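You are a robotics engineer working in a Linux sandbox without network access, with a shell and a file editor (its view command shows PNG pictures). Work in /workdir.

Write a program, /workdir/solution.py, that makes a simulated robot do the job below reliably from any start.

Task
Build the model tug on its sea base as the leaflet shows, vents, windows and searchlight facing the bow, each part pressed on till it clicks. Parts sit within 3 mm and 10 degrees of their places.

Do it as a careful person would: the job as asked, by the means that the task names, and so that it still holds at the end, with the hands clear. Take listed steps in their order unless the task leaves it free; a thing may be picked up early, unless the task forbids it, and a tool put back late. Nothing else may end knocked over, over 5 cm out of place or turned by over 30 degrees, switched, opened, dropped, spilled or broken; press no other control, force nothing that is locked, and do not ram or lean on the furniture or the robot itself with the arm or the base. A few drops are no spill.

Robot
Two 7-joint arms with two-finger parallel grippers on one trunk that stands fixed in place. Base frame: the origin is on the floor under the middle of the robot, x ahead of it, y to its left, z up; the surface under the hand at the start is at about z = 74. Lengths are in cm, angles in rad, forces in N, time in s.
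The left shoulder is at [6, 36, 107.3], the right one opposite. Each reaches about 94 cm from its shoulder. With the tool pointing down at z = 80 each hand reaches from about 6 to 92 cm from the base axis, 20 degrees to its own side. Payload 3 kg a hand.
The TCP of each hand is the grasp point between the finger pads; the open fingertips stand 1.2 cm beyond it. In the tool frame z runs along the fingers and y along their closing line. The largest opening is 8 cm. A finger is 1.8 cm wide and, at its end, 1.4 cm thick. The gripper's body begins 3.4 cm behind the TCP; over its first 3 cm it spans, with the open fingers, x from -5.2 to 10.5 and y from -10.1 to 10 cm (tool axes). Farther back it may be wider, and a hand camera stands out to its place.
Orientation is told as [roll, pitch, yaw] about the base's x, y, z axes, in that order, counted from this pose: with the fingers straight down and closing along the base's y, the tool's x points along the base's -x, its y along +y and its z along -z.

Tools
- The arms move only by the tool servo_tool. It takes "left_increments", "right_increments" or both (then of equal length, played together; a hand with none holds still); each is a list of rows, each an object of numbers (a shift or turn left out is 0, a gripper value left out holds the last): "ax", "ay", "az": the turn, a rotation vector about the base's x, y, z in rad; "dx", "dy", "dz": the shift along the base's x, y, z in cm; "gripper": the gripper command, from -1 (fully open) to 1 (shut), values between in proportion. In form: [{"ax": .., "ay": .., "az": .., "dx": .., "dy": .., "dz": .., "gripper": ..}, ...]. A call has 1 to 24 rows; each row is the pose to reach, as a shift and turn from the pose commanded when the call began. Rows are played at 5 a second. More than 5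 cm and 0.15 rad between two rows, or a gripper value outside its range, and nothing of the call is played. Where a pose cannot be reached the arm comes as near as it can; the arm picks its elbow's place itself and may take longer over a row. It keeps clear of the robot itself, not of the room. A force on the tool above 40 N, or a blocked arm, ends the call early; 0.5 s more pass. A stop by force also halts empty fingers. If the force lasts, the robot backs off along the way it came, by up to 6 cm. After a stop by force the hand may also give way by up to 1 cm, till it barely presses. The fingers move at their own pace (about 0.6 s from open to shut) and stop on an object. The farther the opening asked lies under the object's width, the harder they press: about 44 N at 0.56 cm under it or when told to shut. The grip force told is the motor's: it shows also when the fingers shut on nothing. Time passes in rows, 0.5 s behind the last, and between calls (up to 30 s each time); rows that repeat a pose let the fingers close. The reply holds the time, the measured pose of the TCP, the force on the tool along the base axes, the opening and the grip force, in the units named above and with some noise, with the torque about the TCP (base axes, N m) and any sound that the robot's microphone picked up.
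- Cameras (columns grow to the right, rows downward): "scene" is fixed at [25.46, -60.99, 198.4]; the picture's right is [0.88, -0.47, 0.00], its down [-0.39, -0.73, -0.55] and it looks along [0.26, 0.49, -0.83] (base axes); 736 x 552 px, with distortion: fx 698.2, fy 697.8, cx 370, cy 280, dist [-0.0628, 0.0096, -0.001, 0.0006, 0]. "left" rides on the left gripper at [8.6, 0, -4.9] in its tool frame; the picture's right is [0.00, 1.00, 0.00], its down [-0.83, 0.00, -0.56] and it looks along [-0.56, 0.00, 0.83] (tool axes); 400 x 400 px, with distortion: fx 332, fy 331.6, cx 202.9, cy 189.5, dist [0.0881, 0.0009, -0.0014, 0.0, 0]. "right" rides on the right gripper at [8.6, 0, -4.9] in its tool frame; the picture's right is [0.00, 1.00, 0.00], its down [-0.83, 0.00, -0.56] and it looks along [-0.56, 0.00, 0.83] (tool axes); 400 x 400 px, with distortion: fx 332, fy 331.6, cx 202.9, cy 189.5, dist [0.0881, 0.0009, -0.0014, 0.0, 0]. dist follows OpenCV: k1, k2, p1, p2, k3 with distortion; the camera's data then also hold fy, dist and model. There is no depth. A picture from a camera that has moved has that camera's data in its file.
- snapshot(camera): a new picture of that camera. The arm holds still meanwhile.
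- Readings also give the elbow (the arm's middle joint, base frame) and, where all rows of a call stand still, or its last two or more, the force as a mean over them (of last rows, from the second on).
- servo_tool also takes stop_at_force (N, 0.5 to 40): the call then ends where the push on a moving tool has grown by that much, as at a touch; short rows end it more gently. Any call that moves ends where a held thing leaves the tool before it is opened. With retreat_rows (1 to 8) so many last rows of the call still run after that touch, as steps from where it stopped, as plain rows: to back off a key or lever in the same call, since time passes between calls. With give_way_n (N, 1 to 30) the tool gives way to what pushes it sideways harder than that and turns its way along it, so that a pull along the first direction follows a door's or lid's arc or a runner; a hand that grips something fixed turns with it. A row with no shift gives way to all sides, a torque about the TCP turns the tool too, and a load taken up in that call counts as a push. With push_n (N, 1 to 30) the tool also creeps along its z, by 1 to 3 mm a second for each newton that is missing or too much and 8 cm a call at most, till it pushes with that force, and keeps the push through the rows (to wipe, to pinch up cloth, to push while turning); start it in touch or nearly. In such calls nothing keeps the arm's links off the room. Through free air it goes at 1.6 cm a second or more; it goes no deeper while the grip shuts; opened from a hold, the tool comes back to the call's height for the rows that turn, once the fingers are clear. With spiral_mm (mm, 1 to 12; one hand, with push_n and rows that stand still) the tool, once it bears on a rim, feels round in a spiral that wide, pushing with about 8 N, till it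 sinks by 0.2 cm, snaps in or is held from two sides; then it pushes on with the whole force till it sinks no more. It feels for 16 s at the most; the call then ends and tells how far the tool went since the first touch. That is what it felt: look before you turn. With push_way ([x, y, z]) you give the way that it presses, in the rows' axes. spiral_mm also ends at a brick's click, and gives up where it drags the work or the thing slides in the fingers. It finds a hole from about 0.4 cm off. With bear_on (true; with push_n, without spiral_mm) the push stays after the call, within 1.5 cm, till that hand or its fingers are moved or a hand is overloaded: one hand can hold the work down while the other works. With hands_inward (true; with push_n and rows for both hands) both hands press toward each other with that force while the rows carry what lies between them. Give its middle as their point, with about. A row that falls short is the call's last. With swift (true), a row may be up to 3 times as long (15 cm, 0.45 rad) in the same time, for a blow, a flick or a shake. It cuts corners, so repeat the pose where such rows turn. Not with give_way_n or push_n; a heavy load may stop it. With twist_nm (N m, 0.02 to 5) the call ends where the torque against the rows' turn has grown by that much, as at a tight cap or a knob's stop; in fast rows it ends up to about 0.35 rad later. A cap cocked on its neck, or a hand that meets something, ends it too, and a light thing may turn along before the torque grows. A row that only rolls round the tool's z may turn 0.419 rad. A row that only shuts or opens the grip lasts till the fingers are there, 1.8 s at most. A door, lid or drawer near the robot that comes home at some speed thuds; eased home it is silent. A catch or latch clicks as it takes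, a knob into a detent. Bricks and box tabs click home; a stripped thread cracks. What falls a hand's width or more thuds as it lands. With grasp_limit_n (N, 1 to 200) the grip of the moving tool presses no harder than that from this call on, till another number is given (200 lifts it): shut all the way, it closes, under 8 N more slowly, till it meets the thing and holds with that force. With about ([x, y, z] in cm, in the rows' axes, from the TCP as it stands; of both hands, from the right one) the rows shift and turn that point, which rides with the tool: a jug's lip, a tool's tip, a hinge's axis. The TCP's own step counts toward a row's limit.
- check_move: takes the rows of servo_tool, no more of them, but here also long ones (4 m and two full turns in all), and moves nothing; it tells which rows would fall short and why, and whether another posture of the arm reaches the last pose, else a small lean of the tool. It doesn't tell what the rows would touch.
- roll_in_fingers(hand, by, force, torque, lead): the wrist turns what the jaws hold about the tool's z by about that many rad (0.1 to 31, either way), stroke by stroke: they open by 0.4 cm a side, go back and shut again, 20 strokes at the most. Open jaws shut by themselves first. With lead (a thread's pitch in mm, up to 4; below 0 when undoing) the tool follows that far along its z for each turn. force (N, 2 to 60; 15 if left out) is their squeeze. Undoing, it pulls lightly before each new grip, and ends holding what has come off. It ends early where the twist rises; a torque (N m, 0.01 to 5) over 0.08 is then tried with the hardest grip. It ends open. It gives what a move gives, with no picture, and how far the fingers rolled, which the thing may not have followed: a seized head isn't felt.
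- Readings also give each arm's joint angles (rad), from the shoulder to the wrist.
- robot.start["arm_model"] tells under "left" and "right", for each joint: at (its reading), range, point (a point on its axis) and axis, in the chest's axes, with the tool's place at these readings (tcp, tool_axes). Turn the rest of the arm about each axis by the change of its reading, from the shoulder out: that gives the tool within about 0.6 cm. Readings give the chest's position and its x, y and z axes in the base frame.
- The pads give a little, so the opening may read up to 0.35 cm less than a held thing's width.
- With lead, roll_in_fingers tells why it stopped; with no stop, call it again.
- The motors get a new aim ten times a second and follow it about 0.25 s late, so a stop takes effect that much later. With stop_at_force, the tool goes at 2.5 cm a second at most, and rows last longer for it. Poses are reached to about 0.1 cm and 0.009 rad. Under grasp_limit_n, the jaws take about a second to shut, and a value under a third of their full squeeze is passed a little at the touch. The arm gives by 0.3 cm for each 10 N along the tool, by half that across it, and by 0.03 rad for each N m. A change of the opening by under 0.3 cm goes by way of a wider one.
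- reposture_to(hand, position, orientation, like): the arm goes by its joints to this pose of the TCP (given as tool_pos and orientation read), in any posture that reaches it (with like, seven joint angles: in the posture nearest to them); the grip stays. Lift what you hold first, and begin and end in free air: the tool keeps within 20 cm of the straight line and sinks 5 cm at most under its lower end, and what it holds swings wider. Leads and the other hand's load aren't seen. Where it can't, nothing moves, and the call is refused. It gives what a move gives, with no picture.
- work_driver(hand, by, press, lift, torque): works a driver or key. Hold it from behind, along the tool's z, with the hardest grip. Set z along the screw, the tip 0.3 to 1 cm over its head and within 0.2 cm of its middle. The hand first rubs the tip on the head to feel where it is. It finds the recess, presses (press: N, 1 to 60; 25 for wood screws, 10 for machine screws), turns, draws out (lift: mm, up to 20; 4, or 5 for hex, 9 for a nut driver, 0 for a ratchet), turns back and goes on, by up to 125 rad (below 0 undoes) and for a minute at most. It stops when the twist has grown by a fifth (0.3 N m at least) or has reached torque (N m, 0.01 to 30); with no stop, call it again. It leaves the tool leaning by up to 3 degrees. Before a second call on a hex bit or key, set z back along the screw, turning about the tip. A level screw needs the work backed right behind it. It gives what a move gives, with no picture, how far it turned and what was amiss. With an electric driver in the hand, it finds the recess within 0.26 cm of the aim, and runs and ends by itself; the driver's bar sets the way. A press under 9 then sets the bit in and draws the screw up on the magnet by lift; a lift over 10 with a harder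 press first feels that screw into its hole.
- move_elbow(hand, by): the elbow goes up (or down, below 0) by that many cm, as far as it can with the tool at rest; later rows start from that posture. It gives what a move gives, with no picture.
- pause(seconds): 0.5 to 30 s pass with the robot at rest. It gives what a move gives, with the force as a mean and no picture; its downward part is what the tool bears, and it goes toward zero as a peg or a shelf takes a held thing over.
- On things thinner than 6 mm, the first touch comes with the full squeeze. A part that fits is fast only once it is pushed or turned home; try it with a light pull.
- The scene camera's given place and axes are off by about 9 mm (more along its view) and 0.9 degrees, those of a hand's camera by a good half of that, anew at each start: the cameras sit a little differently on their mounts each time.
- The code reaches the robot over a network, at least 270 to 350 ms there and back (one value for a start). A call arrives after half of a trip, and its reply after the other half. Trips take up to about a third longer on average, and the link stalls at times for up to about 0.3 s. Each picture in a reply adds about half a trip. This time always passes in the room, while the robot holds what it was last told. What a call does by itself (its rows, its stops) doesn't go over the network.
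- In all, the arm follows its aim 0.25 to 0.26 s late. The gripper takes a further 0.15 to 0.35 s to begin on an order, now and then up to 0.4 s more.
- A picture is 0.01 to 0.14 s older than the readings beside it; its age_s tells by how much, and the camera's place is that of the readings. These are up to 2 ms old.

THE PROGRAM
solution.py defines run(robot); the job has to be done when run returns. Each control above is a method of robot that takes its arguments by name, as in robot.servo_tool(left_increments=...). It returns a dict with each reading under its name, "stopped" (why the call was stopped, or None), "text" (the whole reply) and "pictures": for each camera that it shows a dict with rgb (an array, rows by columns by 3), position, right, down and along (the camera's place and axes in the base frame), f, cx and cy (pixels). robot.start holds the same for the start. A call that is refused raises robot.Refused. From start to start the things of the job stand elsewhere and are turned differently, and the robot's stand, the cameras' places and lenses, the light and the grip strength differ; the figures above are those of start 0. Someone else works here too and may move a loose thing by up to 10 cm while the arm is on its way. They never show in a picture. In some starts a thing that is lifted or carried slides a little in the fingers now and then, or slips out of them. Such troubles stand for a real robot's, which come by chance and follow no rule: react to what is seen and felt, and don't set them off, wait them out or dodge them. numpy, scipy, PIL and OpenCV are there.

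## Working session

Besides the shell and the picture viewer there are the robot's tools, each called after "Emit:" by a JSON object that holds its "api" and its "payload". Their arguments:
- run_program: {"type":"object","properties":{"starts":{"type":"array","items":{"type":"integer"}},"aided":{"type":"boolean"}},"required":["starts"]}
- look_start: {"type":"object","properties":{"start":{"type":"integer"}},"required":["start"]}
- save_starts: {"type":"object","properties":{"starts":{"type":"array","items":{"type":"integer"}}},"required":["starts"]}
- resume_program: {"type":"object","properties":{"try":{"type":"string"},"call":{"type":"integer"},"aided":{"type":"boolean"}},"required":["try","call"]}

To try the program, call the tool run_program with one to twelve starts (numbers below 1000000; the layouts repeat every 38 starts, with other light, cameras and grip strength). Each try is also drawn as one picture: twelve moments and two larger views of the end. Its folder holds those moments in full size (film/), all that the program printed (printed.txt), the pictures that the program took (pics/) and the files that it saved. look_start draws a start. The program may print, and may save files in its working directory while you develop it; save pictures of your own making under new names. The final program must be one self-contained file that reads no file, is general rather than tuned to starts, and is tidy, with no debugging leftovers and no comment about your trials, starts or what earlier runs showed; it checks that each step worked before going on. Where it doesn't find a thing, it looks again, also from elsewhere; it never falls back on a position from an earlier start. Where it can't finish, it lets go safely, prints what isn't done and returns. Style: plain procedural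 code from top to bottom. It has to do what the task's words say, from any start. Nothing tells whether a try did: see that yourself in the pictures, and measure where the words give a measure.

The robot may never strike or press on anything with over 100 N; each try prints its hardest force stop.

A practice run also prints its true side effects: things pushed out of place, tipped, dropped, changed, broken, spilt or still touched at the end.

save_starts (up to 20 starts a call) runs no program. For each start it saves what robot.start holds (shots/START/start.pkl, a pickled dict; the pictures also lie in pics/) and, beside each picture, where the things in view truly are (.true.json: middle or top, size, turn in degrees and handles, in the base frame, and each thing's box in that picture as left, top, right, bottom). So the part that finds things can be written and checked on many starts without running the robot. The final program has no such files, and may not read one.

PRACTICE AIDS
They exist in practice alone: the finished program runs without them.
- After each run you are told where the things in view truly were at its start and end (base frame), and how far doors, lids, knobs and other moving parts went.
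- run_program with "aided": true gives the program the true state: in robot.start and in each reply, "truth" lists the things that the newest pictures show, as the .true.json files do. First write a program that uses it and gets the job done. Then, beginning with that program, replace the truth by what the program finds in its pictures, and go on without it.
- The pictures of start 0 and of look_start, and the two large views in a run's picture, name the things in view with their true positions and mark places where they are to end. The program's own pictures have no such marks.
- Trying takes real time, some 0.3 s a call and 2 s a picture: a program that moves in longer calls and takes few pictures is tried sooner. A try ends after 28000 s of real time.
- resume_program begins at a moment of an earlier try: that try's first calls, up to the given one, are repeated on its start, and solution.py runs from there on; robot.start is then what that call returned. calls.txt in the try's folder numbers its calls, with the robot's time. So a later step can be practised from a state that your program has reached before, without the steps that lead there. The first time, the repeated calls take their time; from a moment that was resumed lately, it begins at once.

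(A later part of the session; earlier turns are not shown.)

```bash
cd /workdir && cat src/a_head.py src/c_arm.py src/d_see.py
```

```text
"""Builds the model steam tug on its sea base, in the leaflet's order."""
from itertools import product
from operator import itemgetter

import cv2
import numpy as np
from scipy.spatial import ConvexHull, cKDTree
from scipy.spatial.transform import Rotation

# Lengths are in cm, angles in rad, forces in N. A pose is a 4 x 4 matrix.
TABLE_Z = 74.0
UP = np.array([0.0, 0.0, 1.0])
TOOL_DOWN = np.diag([-1.0, 1.0, -1.0])
first, second = itemgetter(0), itemgetter(1)


# ---------------------------------------------------------------- poses

def pose_of(position=(0, 0, 0), rotation=np.eye(3)):
    pose = np.eye(4)
    pose[:3, :3], pose[:3, 3] = rotation, position
    return pose


def turn(vector):
    return cv2.Rodrigues(np.asarray(vector, float))[0]


def turn_vector(rotation):
    return Rotation.from_matrix(rotation[:3, :3]).as_rotvec()


def upright(x, y, z, yaw):
    return pose_of((x, y, z), turn(UP * yaw))


def yaw_of(pose):
    return np.arctan2(pose[1, 0], pose[0, 0])


def tilt_of(pose):
    return np.arccos(np.clip(pose[2, 2], -1, 1))


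def wrap(angle):
    return (angle + np.pi) % (2 * np.pi) - np.pi


def inverse(pose):
    return pose_of(-pose[:3, :3].T @ pose[:3, 3], pose[:3, :3].T)


def carry(pose, points):
    return np.asarray(points) @ pose[:3, :3].T + pose[:3, 3]


def shifted(pose, shift):
    return pose_of(pose[:3, 3] + shift, pose[:3, :3])


def unit(vectors):
    return vectors / (np.linalg.norm(vectors, axis=-1, keepdims=True) + 1e-12)


# ---------------------------------------------------------------- shapes

def block(x0, x1, y0, y1, z0, z1):
    return np.array([(x, y, z) for x in (x0, x1) for y in (y0, y1) for z in (z0, z1)], float)


def lathe(profile, axis=2, centre=(0, 0, 0), sides=20):
    """A round body from (place along the axis, radius) pairs."""
    angles = (np.arange(sides) + 0.5) * 2 * np.pi / sides
    rings = [np.c_[r * np.cos(angles), r * np.sin(angles), np.full(sides, h)] for h, r in profile]
    return np.roll(np.vstack(rings), axis + 1, axis=1) + centre


def loft(outline, levels):
    """A body from half an outline and (height, length scale, width scale) levels."""
    ring = np.vstack([outline, np.array(outline) * (1, -1)])
    return np.vstack([np.c_[ring * (sx, sy), np.full(len(ring), z)] for z, sx, sy in levels])


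def peg(x, y, z, length, width, height, bevel=0.13, slope=0.25):
    body = block(-length / 2, length / 2, -width / 2, width / 2, 0, height - slope)
    top = block(bevel - length / 2, length / 2 - bevel, bevel - width / 2, width / 2 - bevel, height, height)
    return np.vstack([body, top[::2]]) + (x, y, z)


def make_model(solids):
    """Faces and edges of a thing made of convex solids, each given as (corner points, colour)."""
    planes, starts, colours, edges, corners, volumes = [], [], [], [], [], []
    for points, colour in solids:
        hull = ConvexHull(points)
        alike = np.abs(hull.equations[:, None] - hull.equations[None]).max(2) < 1e-4
        kept, face = np.unique(alike.argmax(1), return_inverse=True)
        face = face + len(planes)
        for i, neighbours in enumerate(hull.neighbors):
            for k, j in enumerate(neighbours):
                if face[i] < face[j]:
                    edges.append([*(np.delete(hull.simplices[i], k) + len(corners)), face[i], face[j]])
        starts.append(len(planes))
        planes.extend(hull.equations[kept])
        colours.extend([colour] * len(kept))
        corners.extend(points)
        volumes.append(hull.volume)
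    corners = np.array(corners)
    low, high = corners.min(0), corners.max(0)
    return dict(planes=np.array(planes), first=np.array(starts), last=np.r_[starts[1:], len(planes)],
                colours=np.array(colours, float), edges=np.array(edges), corners=corners,
                bounds=np.array([[p.min(0), p.max(0)] for p, _ in solids]),
                balance=np.average([p.mean(0) for p, _ in solids], axis=0, weights=volumes),
                middle=(low + high) / 2, radius=np.linalg.norm(high - low) / 2, low=low, high=high)


TIPPINGS = [np.array([np.eye(3)] + [turn(step * turn(UP * k * np.pi / 45)[:, 0]) for k in range(90)])
            for step in (0.08, 0.02, 0.003)]


def set_down(model, rotation):
    """The pose in which a thing so turned touches z = 0, with its weight over the origin."""
    return pose_of((*-rotation[:2] @ model["balance"], -(model["corners"] @ rotation[2]).min()), rotation)


def tipped_to_rest(model, rotation):
    """How a thing ends up turned when it is set down so turned: it tips while its weight can sink."""
    arms = model["corners"] - model["balance"]
    for tippings in TIPPINGS:
        while best := (tippings[:, 2] @ rotation @ arms.T).min(1).round(6).argmax():
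            rotation = tippings[best] @ rotation
    return rotation


def cast(model, pose, origin, rays):
    """How far each ray runs till it meets the model, and the face that it meets (-1: none)."""
    start, way = carry(inverse(pose), origin), rays @ pose[:3, :3]
    way = np.where(np.abs(way) < 1e-9, 1e-9, way)
    depth, face = np.full(len(rays), np.inf), np.full(len(rays), -1)
    offset = model["middle"] - start
    near = np.flatnonzero(offset @ offset - (way @ offset) ** 2 < model["radius"] ** 2)
    if len(near) == 0:
        return depth, face
    crossings = (model["bounds"] - start)[None] / way[near, None, None]
    in_box = crossings.min(2).max(2) <= crossings.max(2).min(2)
    for k in np.flatnonzero(in_box.any(0)):
        chosen = near[in_box[:, k]]
        planes = model["planes"][model["first"][k]:model["last"][k]]
        slope = way[chosen] @ planes[:, :3].T
        slope[np.abs(slope) < 1e-9] = 1e-9
        reach = -(planes[:, :3] @ start + planes[:, 3]) / slope
        entries = np.where(slope < 0, reach, -np.inf)
        enter, leave = entries.max(1), np.where(slope > 0, reach, np.inf).min(1)
        hit = (enter < leave) & (enter > 0) & (enter < depth[chosen])
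        depth[chosen[hit]] = enter[hit]
        face[chosen[hit]] = entries.argmax(1)[hit] + model["first"][k]
    return depth, face


def in_sight(model, pose, eye, points):
    """Which of some points the model does not hide from an eye."""
    ways = np.reshape(points, (-1, 3)) - eye
    return cast(model, pose, eye, unit(ways))[0] > np.linalg.norm(ways, axis=1)


# ---------------------------------------------------------------- the arms

HANDS = ("left", "right")
SIDE = {"left": 1, "right": -1}
OTHER = {"left": "right", "right": "left"}
ARM_LENGTH, WRIST_BACK, WRIST_OFFSET = 71.9, 20.7, 8.8
# The forearm's end as boxes round the wrist, with x toward the shoulder and z along the tool.
FOREARM_BOXES = np.array([[(0, -13, -5), (12, 13, 5)], [(0, -7, -5.5), (14.5, 7, 5.5)]])
ROW_SHIFT, ROW_TURN = 4.5, 0.135

rig = {}     # the robot, its last readings, the hand cameras' mounts and the sounds heard


def tool_at(position, yaw, lean=(0, 0, 0)):
    """A tool pose: fingers down, turned by yaw, then leant by a turn about the room's axes."""
    return pose_of(position, turn(lean) @ turn(UP * yaw) @ TOOL_DOWN)


def tool_pose(hand):
    return rig["pose"][hand]


def opening(hand):
    return rig["reading"][f"{hand}_gripper_width"]


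def note(reply):
    """Keeps a reply's readings and sounds."""
    rig["reading"].update({key: value for key, value in reply.items() if key.startswith(HANDS)})
    for hand in HANDS:
        rotation = Rotation.from_euler("xyz", rig["reading"][f"{hand}_orientation"]).as_matrix()
        rig["pose"][hand] = pose_of(rig["reading"][f"{hand}_tool_pos"], rotation @ TOOL_DOWN)
    for line in reply["text"].splitlines():
        if line.startswith("heard"):
            rig["heard"] += [word.strip(",.") for word in line.split()[1:]]
    return reply


def shoulder(hand):
    return np.add(rig["start"]["chest position"], rig["start"]["arm_model"][hand]["point"][1])


def wrist_window(hand, position):
    """The middle and half width of the tool yaws that the last joint allows at a place."""
    arm = rig["start"]["arm_model"][hand]
    way = position - shoulder(hand)
    low, high = arm["range"][6]
    return np.arctan2(way[1], way[0]) + np.sign(arm["axis"][6][2]) * (low + high) / 2, (high - low) / 2


def coordinates(hand, pose):
    """A tool pose as position, yaw (counted the way that the wrist has to turn) and lean."""
    rotation = pose[:3, :3] @ TOOL_DOWN
    middle, _ = wrist_window(hand, pose[:3, 3])
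    yaw = np.arctan2(rotation[1, 0] - rotation[0, 1], rotation[0, 0] + rotation[1, 1])
    return np.r_[pose[:3, 3], middle + wrap(yaw - middle), turn_vector(rotation @ turn(-UP * yaw))]


def reach_to_spare(hand, pose):
    """How far (cm) a tool pose lies inside the arm's reach; a wrist near its stop counts as well."""
    along = pose[:3, 2]
    way = pose[:3, 3] - WRIST_BACK * along - shoulder(hand)
    stretch = np.hypot(way @ along, np.linalg.norm(way - (way @ along) * along) - WRIST_OFFSET)
    middle, half = wrist_window(hand, pose[:3, 3])
    return min(ARM_LENGTH - stretch, 10 * (half - 0.25 - abs(coordinates(hand, pose)[3] - middle)),
               SIDE[hand] * pose[1, 3] + 26)


def path_through(hand, poses, pace=1.0):
    """The poses of the rows that lead through the given ones, gently at both ends."""
    points = np.array([coordinates(hand, pose) for pose in poses])
    steps = np.diff(points, axis=0)
    lengths = np.maximum(np.linalg.norm(steps[:, :3], axis=1) / ROW_SHIFT,
                         (np.abs(steps[:, 3]) + np.linalg.norm(steps[:, 4:], axis=1)) / ROW_TURN)
    marks = np.r_[0, np.cumsum(lengths + 1e-6)]
    speeds = np.r_[0.5, np.ones(max(0, int(np.ceil(marks[-1] / pace - 1.15)))), 0.5, 0.15]
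    places = np.cumsum(speeds) / speeds.sum() * marks[-1]
    rows = np.array([np.interp(places, marks, column) for column in points.T]).T
    return [tool_at(row[:3], row[3], row[4:]) for row in rows]


def rows_from(origin, poses, width=None):
    names = ("dx", "dy", "dz", "ax", "ay", "az")
    grip = {} if width is None else {"gripper": float(np.clip(1 - width / 4, -1, 1))}
    return [dict(zip(names, map(float, np.r_[pose[:3, 3] - origin[:3, 3],
                                             turn_vector(pose[:3, :3] @ origin[:3, :3].T)])), **grip) for pose in poses]


def servo(hand, rows, **options):
    return note(rig["robot"].servo_tool(**{f"{hand}_increments": rows}, **options))


def move(hand, *poses, width=None, pace=1.0, **options):
    """Moves the tool through the poses and lets it settle. Tells whether it got there."""
    origin = tool_pose(hand)
    path = path_through(hand, [origin, *poses], pace) + [poses[-1]] * 2
    for done in range(0, len(path), 24):
        stretch = path[done:done + 24]
        if servo(hand, rows_from(origin, stretch, width), **options)["stopped"]:
            return False
        origin = stretch[-1]
    return np.linalg.norm(tool_pose(hand)[:3, 3] - origin[:3, 3]) < 1


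def set_opening(hand, width, **options):
    servo(hand, rows_from(np.eye(4), [np.eye(4)] * 2, width), **options)


def hand_boxes(width):
    """The fingers, the gripper's body, its camera and the wrist, as (low, high) corners in the tool frame."""
    fingers = [((-x, side * width / 2, z0), (x, side * (width / 2 + thick), z1)) for side in (-1, 1)
               for x, thick, z0, z1 in ((0.9, 1.45, -0.3, 1.2), (1.0, 2.0, -1.6, -0.3), (1.05, 2.7, -3.4, -1.6))]
    body = [((-2.0, -10.2, -6), (2.0, 10.2, -3.4)), ((-3.2, -10.4, -12), (3.2, 10.4, -6)),
            ((-5.3, -2.2, -9), (0, 2.2, -4.6)), ((0, -0.8, -9), (8, 0.8, -5)), ((6.6, -1.8, -8), (10.5, 1.8, -3.4)),
            ((-6, -6, -28), (6, 6, -10))]
    return np.sort(np.array(fingers + body, float), axis=1)


# ---------------------------------------------------------------- the hand cameras

def camera_frame(picture):
    u, _, vt = np.linalg.svd(np.array([picture["right"], picture["down"], picture["along"]], float).T)
    return pose_of(picture["position"], u @ vt)


def view_of(hand, picture):
    frame = camera_frame(picture)
    lens = np.array([[picture["f"], 0, picture["cx"]], [0, picture["fy"], picture["cy"]], [0, 0, 1]], float)
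    return dict(hand=hand, rgb=np.asarray(picture["rgb"])[..., :3], frame=frame, lens=lens, width=opening(hand),
                dist=np.array(picture["dist"], float), tool=frame @ inverse(rig["mount"][hand]))


def take_view(hand):
    return view_of(hand, note(rig["robot"].snapshot(camera=hand))["pictures"][hand])


def camera_of(view):
    return view["frame"] @ rig["trim"][view["hand"]]


def project(view, points):
    """The pixels of points in the room; what lies far off the camera's axis lands outside the picture."""
    local = carry(inverse(camera_of(view)), points)
    x, y = (np.clip(local[..., i] / np.maximum(local[..., 2], 0.01), -1, 1) for i in (0, 1))
    k1, k2, p1, p2, k3 = view["dist"]
    r = x * x + y * y
    gain = 1 + r * (k1 + r * (k2 + r * k3))
    bent = np.stack([x * gain + 2 * p1 * x * y + p2 * (r + 2 * x * x),
                     y * gain + 2 * p2 * x * y + p1 * (r + 2 * y * y)], -1)
    return bent * view["lens"].diagonal()[:2] + view["lens"][:2, 2]


def rays_through(view, pixels):
    flat = cv2.undistortPoints(np.reshape(pixels, (-1, 1, 2)).astype(float), view["lens"], view["dist"])[:, 0]
    return unit(np.c_[flat, np.ones(len(flat))] @ camera_of(view)[:3, :3].T)


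def on_plane(view, pixels, z):
    origin, rays = camera_of(view)[:3, 3], rays_through(view, pixels)
    return origin + rays * ((z - origin[2]) / np.minimum(rays[:, 2], -0.01))[:, None]


def inside(view, pixels, border=0):
    return ((pixels >= border) & (pixels <= np.array(view["rgb"].shape[1::-1]) - 1 - border)).all(-1)


def aimed_at(hand, target, distance, yaw, pitch=0.0):
    """The tool pose that puts a point in the middle of the hand's picture; pitch makes the view steeper."""
    pose = tool_at((0, 0, 0), yaw, turn(UP * yaw) @ (0, pitch, 0))
    return shifted(pose, target - carry(pose @ rig["mount"][hand], (0, 0, distance)))
```

```bash
cd /workdir && cat src/g_plan.py
```

```text
# ---------------------------------------------------------------- planning grips and paths

job = {}     # the boat so far and its pose, the leaflet's pose, the loose parts and the other things on the table
GAP = 1.6    # how much wider than a part the fingers open to take it
RELEASE_GAP = 1.2
TIP_ROOM = 0.2  # how far the fingertips stay over what a part stands on
REGRIP = 4   # the cost of putting a part down to take it anew
HOPELESS = 20  # the cost of a grip by which a part cannot be seated
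HOVER = 2.0  # the height over its seat from which a part is lined up
PITCHES, ROLLS = np.radians([0, 11, -11, 22, -22, 32, -32, 42, -42]), np.radians([0, 8, -8, 15, -15, 22, -22])


def stands(pose):
    return tilt_of(pose) < 0.45


def scene_without(part=None):
    loose = [(MODELS[p["kind"]], p["pose"]) for p in job["loose"] if p is not part and p["pose"] is not None]
    return [(job["boat"], job["base"]), (MODELS["leaflet"], job["leaflet"]), *loose]


def cloud(model, pose):
    if "cloud" not in model:
        model["cloud"] = np.vstack([model["corners"], skin_of(model, int(200 * model["radius"]))[0]])
    return carry(pose, model["cloud"])


def obstacles(part=None):
    return np.vstack([job["others"], *[cloud(*thing) for thing in scene_without(part)]])


def near(points, place, radius=34):
    return points[np.linalg.norm(points[:, :2] - place[:2], axis=1) < radius]


def gaps(pose, boxes, points):
    """How far each of some boxes, given in a pose's frame, stays from the points and from the table."""
    local = pose[:3, :3].T @ (points - pose[:3, 3]).T
    for axis in (2, 0, 1):
        local = local[:, (local[axis] > boxes[:, 0, axis].min() - 2) & (local[axis] < boxes[:, 1, axis].max() + 2)]
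    x, y, z = (np.maximum(boxes[:, :1, axis] - local[axis], local[axis] - boxes[:, 1:, axis]) for axis in range(3))
    return (np.maximum(np.maximum(x, y), z).min(1, initial=2),
            (boxes * pose[2, :3]).min(1).sum(1) + pose[2, 3] - TABLE_Z)


def clearances(hand, pose, boxes, points):
    """The gaps of some boxes on a tool, followed by those of the forearm's end."""
    along = pose[:3, 2]
    aside = unit(np.cross(along, shoulder(hand) - pose[:3, 3]))
    wrist = pose_of(pose[:3, 3] - WRIST_BACK * along, np.c_[np.cross(aside, along), aside, along])
    return np.hstack([gaps(pose, boxes, points), gaps(wrist, FOREARM_BOXES, points)])


def awkwardness(hand, pose, width, points):
    """The cost of working at a tool pose, and of the way in and out; infinite where the hand cannot."""
    spare, room, boxes = np.inf, np.inf, hand_boxes(width)
    for shift in (0 * UP, -3 * pose[:3, 2], 3 * UP, 9 * UP - 4 * pose[:3, 2]):
        spare = min(spare, reach_to_spare(hand, shifted(pose, shift)))
        if spare < 0.3:
            return np.inf
        apart, above = clearances(hand, shifted(pose, shift), boxes, points)
        room = min(room, apart[:6].min() * 4 - 0.2, apart[6:].min(), above[6:].min())
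        if room < -0.5 or above.min() < 0.1:
            return np.inf
    return 0.1 * max(0, 4 - spare) + max(0, 1.5 - spare) + 0.6 * max(0, 1.5 - room) + 8 * max(0, 0.6 - room)


def can_see(hand, tool, point):
    """Whether the boat leaves a point in sight of a hand's camera."""
    return in_sight(job["boat"], job["base"], (tool @ rig["mount"][hand])[:3, 3], point)[0]


def best_seat(hand, held, kind, width, points):
    """The easiest way to seat a part that lies so in the hand: (cost, its pose on the base)."""
    def cost(place):
        tool = job["base"] @ place @ inverse(held)
        blind = not can_see(hand, tool, (job["base"] @ place)[:3, 3] + 0.8 * UP)
        return awkwardness(hand, tool, width + RELEASE_GAP, points) + 1.5 * blind

    count = SYMMETRY.get(kind, 1)
    places = [upright(*job["seat"], 2 * np.pi * k / count) for k in range(count)]
    return min(((cost(place), place) for place in places), key=first)


def seating_cost(hand, part, grip, width, points, otherwise):
    """What it costs to seat a part by a grip, or what it costs otherwise if that is too tight a fit.
    As long as a socket has not been seen, this is a mean over its turns."""
    turns = np.radians((0, 30, 60)) if part["kind"] in ROUND and not part["socket"] else (0,)
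    costs = [best_seat(hand, inverse(grip) @ upright(0, 0, 0, yaw), part["kind"], width, points)[0] for yaw in turns]
    return np.mean([cost if cost < job["tightest"] else otherwise for cost in costs])


def tool_turn(yaw, pitch=0.0, roll=0.0):
    return turn(UP * yaw) @ turn((0, pitch, 0)) @ turn((roll, 0, 0)) @ TOOL_DOWN


def lowest_points(rotation, width):
    """How high the lowest points of the fingers and of the rest of the hand are over the TCP."""
    lowest = (hand_boxes(width) * rotation[2]).min(1).sum(1)
    return np.array([lowest[:6].min(), lowest[6:].min()])


def standing_grips(kind):
    """Ways to take a standing part, as (cost, the tool's pose in its frame, width), the plainest first."""
    grips = []
    rolls = ROLLS[:1] if kind in SLENDER else ROLLS
    for (angle, x, z, width, dislike), side, pitch, roll in product(GRIPS[kind], (90, -90), PITCHES, rolls):
        rotation = tool_turn(np.radians(angle + side), pitch, roll)
        fingers, body = z + lowest_points(rotation, width + GAP)
        raised = max(0, TIP_ROOM - fingers)
        if raised < (0.8 if width > 3.5 else 0.5) and body + raised > 0.4:
            cost = dislike + 2 * abs(pitch) + (4 if kind == "hull" else 12) * abs(roll)
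            grips.append((cost, pose_of((x, 0, z + raised), rotation), width))
    return sorted(grips, key=first)


def best_release(kind, held, width):
    """How to let a held part go so that it ends most nearly upright, seen from the place on the table:
    (cost, the tool's pose, how far the part falls, the pose in which it comes to rest)."""
    model, releases = MODELS[kind], []
    leans = [*product(np.arange(-50, 51, 5), [0]), *product([0], np.arange(-55, 56, 10))]
    for rotation in [held[:3, :3].T] + [tool_turn(0, *np.radians(lean)) for lean in leans]:
        pose, lean = set_down(model, rotation @ held[:3, :3]), tilt_of(rotation @ TOOL_DOWN)
        tool = pose @ inverse(held)
        fall = max(0, *((0.15, 0.7) - lowest_points(rotation, width + RELEASE_GAP) - tool[2, 3]))
        if lean < 1 and fall < 5:
            rested = tipped_to_rest(model, pose[:3, :3])
            swing = turn_vector(rested @ pose[:3, :3].T)
            unlucky = tipped_to_rest(model, turn(-0.12 * unit(swing)) @ pose[:3, :3])
            cost = 3 * (tilt_of(rested) + tilt_of(unlucky)) + 2 * np.linalg.norm(swing) + fall + 0.5 * lean
            releases.append((cost, shifted(tool, fall * UP), fall, set_down(model, rested)))
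    return min(releases, key=first)


def pad_gap(model, grip, side):
    """How far from the TCP one finger's pad meets a part, by a grip given in the part's frame."""
    pad = carry(grip, [(x, 0, z) for x, z in product(np.linspace(-0.9, 0.9, 13), np.linspace(-0.3, 1.2, 11))])
    eye = carry(grip, (0, 500 * side, 0))
    return 500 - cast(model, np.eye(4), eye, unit(pad - eye))[0].min()


def lying_grips(kind, pose):
    """Ways to take a part that has fallen over; the better they serve to stand it up, the less they cost."""
    model, up, grips = MODELS[kind], pose[2, :3], []
    lines = [line for line in np.eye(3)[:2 + (kind in LONG)] if abs(line @ up) < 0.45]
    if kind in (*ROUND, "vent", "mast") and abs(up[2]) < 0.8:
        lines = [unit(np.cross(up, UP))]
    for line, side, pitch in product(lines, (1, -1), np.radians([0, 24, -24, 38, -38, 50, -50])):
        along = turn(pitch * line) @ unit((line @ up) * line - up)
        rotation = np.c_[np.cross(side * line, along), side * line, along]
        grip = pose_of(np.insert(LYING_GRIPS[kind], 1, 0) - 0.45 * along, rotation)
        fingers = lowest_points(pose[:3, :3] @ rotation, np.ptp(model["corners"] @ line) + GAP)[0]
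        grip = shifted(grip, up * max(0, (model["corners"] @ up).min() + TIP_ROOM - grip[:3, 3] @ up - fingers))
        plus, minus = pad_gap(model, grip, 1), pad_gap(model, grip, -1)
        if 0.3 < plus + minus < 8 - GAP:
            grip = grip @ pose_of((0, (plus - minus) / 2, 0))
            grips.append((best_release(kind, inverse(grip), plus + minus)[0] + 0.5 * abs(pitch), grip, plus + minus))
    return sorted(grips, key=first)


def grips_for(kind, pose):
    return standing_grips(kind) if stands(pose) else lying_grips(kind, pose)


def best_grip(part, pose, grips, points, by_detour=None):
    """The best of some grips for a part at a pose, or None. Seating it counts too, if the cost is given
    of doing so by a detour over the table."""
    model, best = MODELS[part["kind"]], dict(cost=np.inf)
    around = near(np.vstack([points, cloud(model, pose)]), pose[:3, 3])
    at_seat = near(points, carry(job["base"], job["seat"]))
    for (cost, grip, width), hand in product(grips, HANDS):
        cost += 0.01 * abs(pose[1, 3] - 36 * SIDE[hand])
        cost += sum(2 for other, tool in part["failed"] if other == hand and np.abs(tool - pose @ grip).max() < 0.6)
        if cost < best["cost"]:
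            blind = not can_see(hand, pose @ grip @ pose_of((0, 0, -4)), carry(pose, model["middle"]) + 0.5 * UP)
            cost += awkwardness(hand, pose @ grip, width + GAP, around) + 1.5 * blind
        if cost < best["cost"] and by_detour:
            cost += seating_cost(hand, part, grip, width, at_seat, by_detour)
        if cost < best["cost"]:
            best = dict(cost=cost, hand=hand, grip=grip, width=width)
    return best if best["cost"] < np.inf else None


def drag_ways(part, points):
    """The free ways along which a part can be drawn, first those after which it is easiest to take."""
    start, ways = part["pose"], []
    skin, grips = cloud(MODELS[part["kind"]], start), grips_for(part["kind"], start)[:40]
    tree = cKDTree(points[points[:, 2] > skin[:, 2].min() + 0.3])
    present = tree.query(skin)[0].min()
    for distance, heading in product((4, 7), np.arange(12) * np.pi / 6):
        way = distance * turn(UP * heading)[:, 0]
        rooms = [tree.query(skin + share * way)[0].min() for share in (0.25, 0.5, 0.75, 1)]
        end = shifted(start, way)
        if min(rooms) > min(1.0, present - 0.2) and end[0, 3] > TABLE_FRONT + 4:
            taking = best_grip(part, end, grips, points) or dict(cost=20 + 0.5 * end[0, 3])
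            ways.append((taking["cost"] + 0.05 * distance - 0.3 * min(rooms[-1], 4), way))
    return [way for _, way in sorted(ways, key=first)]


def plan_drag(part, points):
    """How shut fingertips can bear on a part and draw it to a better place: (hand, its pose, the way), or None."""
    model, touches = MODELS[part["kind"]], []
    skin, around = cloud(model, part["pose"]), near(points, part["pose"][:3, 3])
    for share in (0, -0.4, 0.4, -0.8, 0.8) if part["kind"] in LONG else (0,):
        place = carry(part["pose"], model["balance"] + (share * model["high"][0], 0, 0))
        place[2] = near(skin, place, 1.2)[:, 2].max()
        for hand, yaw, pitch in product(HANDS, np.arange(12) * np.pi / 6, (0, 0.4, -0.4, 0.75, -0.75)):
            rotation = tool_turn(yaw, pitch)
            tool = pose_of(place - rotation @ (-0.8 * np.sign(rotation[2, 0].round(2)), 0, 1.2), rotation)
            cost = awkwardness(hand, shifted(tool, 0.3 * UP), 0, around) + abs(pitch) + 3 * abs(share)
            if cost < np.inf:
                touches.append((cost, hand, tool))
    for way, (cost, hand, tool) in product(drag_ways(part, points), sorted(touches, key=first)[:12]):
        if all(awkwardness(hand, shifted(tool, 0.3 * UP + share * way), 0, around) < cost + 2 for share in (0.5, 1)):
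            return hand, tool, way
    return None


def next_grips(part, stance, points):
    """The few grips that serve best once a part rests in a stance: (cost, hand, grip, width)."""
    at_seat, suited = near(points, carry(job["base"], job["seat"])), []
    for (cost, grip, width), hand in product(grips_for(part["kind"], stance), HANDS):
        if len(suited) < 8 or cost < suited[-1][0]:
            cost += seating_cost(hand, part, grip, width, at_seat, HOPELESS) if stands(stance) else 0
            suited = sorted([*suited, (cost, hand, grip, width)], key=first)[:8]
    return suited


def plan_rest(hand, part, release, stance):
    """A free place on the table, as a pose, where a held part can be let go and taken again a better way; or None."""
    model, points, best = MODELS[part["kind"]], obstacles(part), (np.inf, None)
    suited, tree = next_grips(part, stance, points), cKDTree(points[:, :2])
    places = GRID[::8, ::8][job["bare"][::8, ::8]]
    merit = (np.minimum(tree.query(places)[0], model["radius"] + 7)
             - 0.15 * np.linalg.norm(places - (58, 8 * SIDE[hand]), axis=1))
    for _ in range(16):
        place = places[merit.argmax()]
        around = near(points, place)
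        for yaw in np.arange(12) * np.pi / 6:
            spot = upright(*place, TABLE_Z, yaw)
            cost = awkwardness(hand, spot @ release, part["width"] + RELEASE_GAP, around)
            if cost < best[0] and tree.query(cloud(model, spot @ stance)[:, :2])[0].min() > 1.5:
                cost += min([40] + [more + awkwardness(taker, spot @ stance @ grip, width + GAP, around)
                                    for more, taker, grip, width in suited])
                best = min(best, (cost, spot), key=first)
        if not suited or best[0] < suited[0][0] + 1.2:
            break
        merit[np.linalg.norm(places - place, axis=1) < 7] = -np.inf
    return best[1]


def plan_touch(kind, place, spots):
    """How to reach one of some spots of a seated part with the fingertips: the hand, its pose and its opening."""
    pose, best = job["base"] @ place, (5, None)
    points = near(obstacles(), pose[:3, 3])
    for pitch, (x, z, width), hand, degrees in product(PITCHES[:5], spots, HANDS, range(90, 450, 30)):
        cost = 4 * abs(pitch) + 0.3 * (degrees % 90 > 0) + 0.5 * (hand != job["hand"]) + 0.1 * width
        if cost < best[0] and (width == 0 or degrees % 180 == 0):
            rotation = tool_turn(np.radians(degrees), pitch)
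            tip = (-0.6 * np.sign(rotation[2, 0]) * (pitch != 0), 0.4 * (kind == "mast"), 1.2)
            tool = pose @ pose_of((x, 0, z) - rotation @ tip, rotation)
            cost += awkwardness(hand, shifted(tool, 0.7 * UP), width, points)
            best = min(best, (cost, (hand, tool, width)), key=first)
    return best[1]


def load_of(hand):
    return next((part for part in job["loose"] if part["held"] is not None and hand == job["hand"]), None)


def plan_way(hand, goal, boxes, may_rise):
    """The corners of a way up, across and down to a pose on which some boxes on the tool stay clear; or None."""
    start, points, best = tool_pose(hand), obstacles(), (0.3, None)
    for rise, bend in product((0, 2, 4, 7, 10, 14, 18, 23, -3, -6, -10, -15, -30), (False, True)):
        level = max(start[2, 3], goal[2, 3]) + rise
        ends = [shifted(start, UP * max(0, level - start[2, 3]) * may_rise),
                shifted(goal, UP * max(0, level - goal[2, 3]))]
        drawn_in = [shifted(pose, (min(0, 62 - pose[0, 3]), 0, 0)) for pose in ends]
        way, room = [ends[0], *drawn_in * bend, ends[1]], 2.0
        for pose in way[:1] * int(ends[0][2, 3] > start[2, 3]) + path_through(hand, way, 0.7):
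            room = min(room, clearances(hand, pose, boxes, points).min(), 3 * reach_to_spare(hand, pose) + 1.2)
            if room <= best[0]:
                break
        best = max(best, (room, way), key=first)
        if room >= 2.0:
            break
    return best[1]


def travel(hand, goal, width=None):
    """Moves the tool and what it holds to a pose, clear of everything. Tells whether it got there."""
    boxes, load = hand_boxes(max(opening(hand), width or 0)), load_of(hand)
    if load:
        width = None
        corners = carry(load["held"], MODELS[load["kind"]]["corners"])
        boxes = np.vstack([boxes, [[corners.min(0), corners.max(0)]]])
    for may_rise in (True, False):
        way = plan_way(hand, goal, boxes, may_rise)
        if way is not None and (way[0][2, 3] < tool_pose(hand)[2, 3] + 0.3 or move(hand, way[0])):
            return move(hand, *way[1:], width=width) and (way[-1][2, 3] < goal[2, 3] + 0.3
                                                          or move(hand, goal, pace=0.6))
    return False
```

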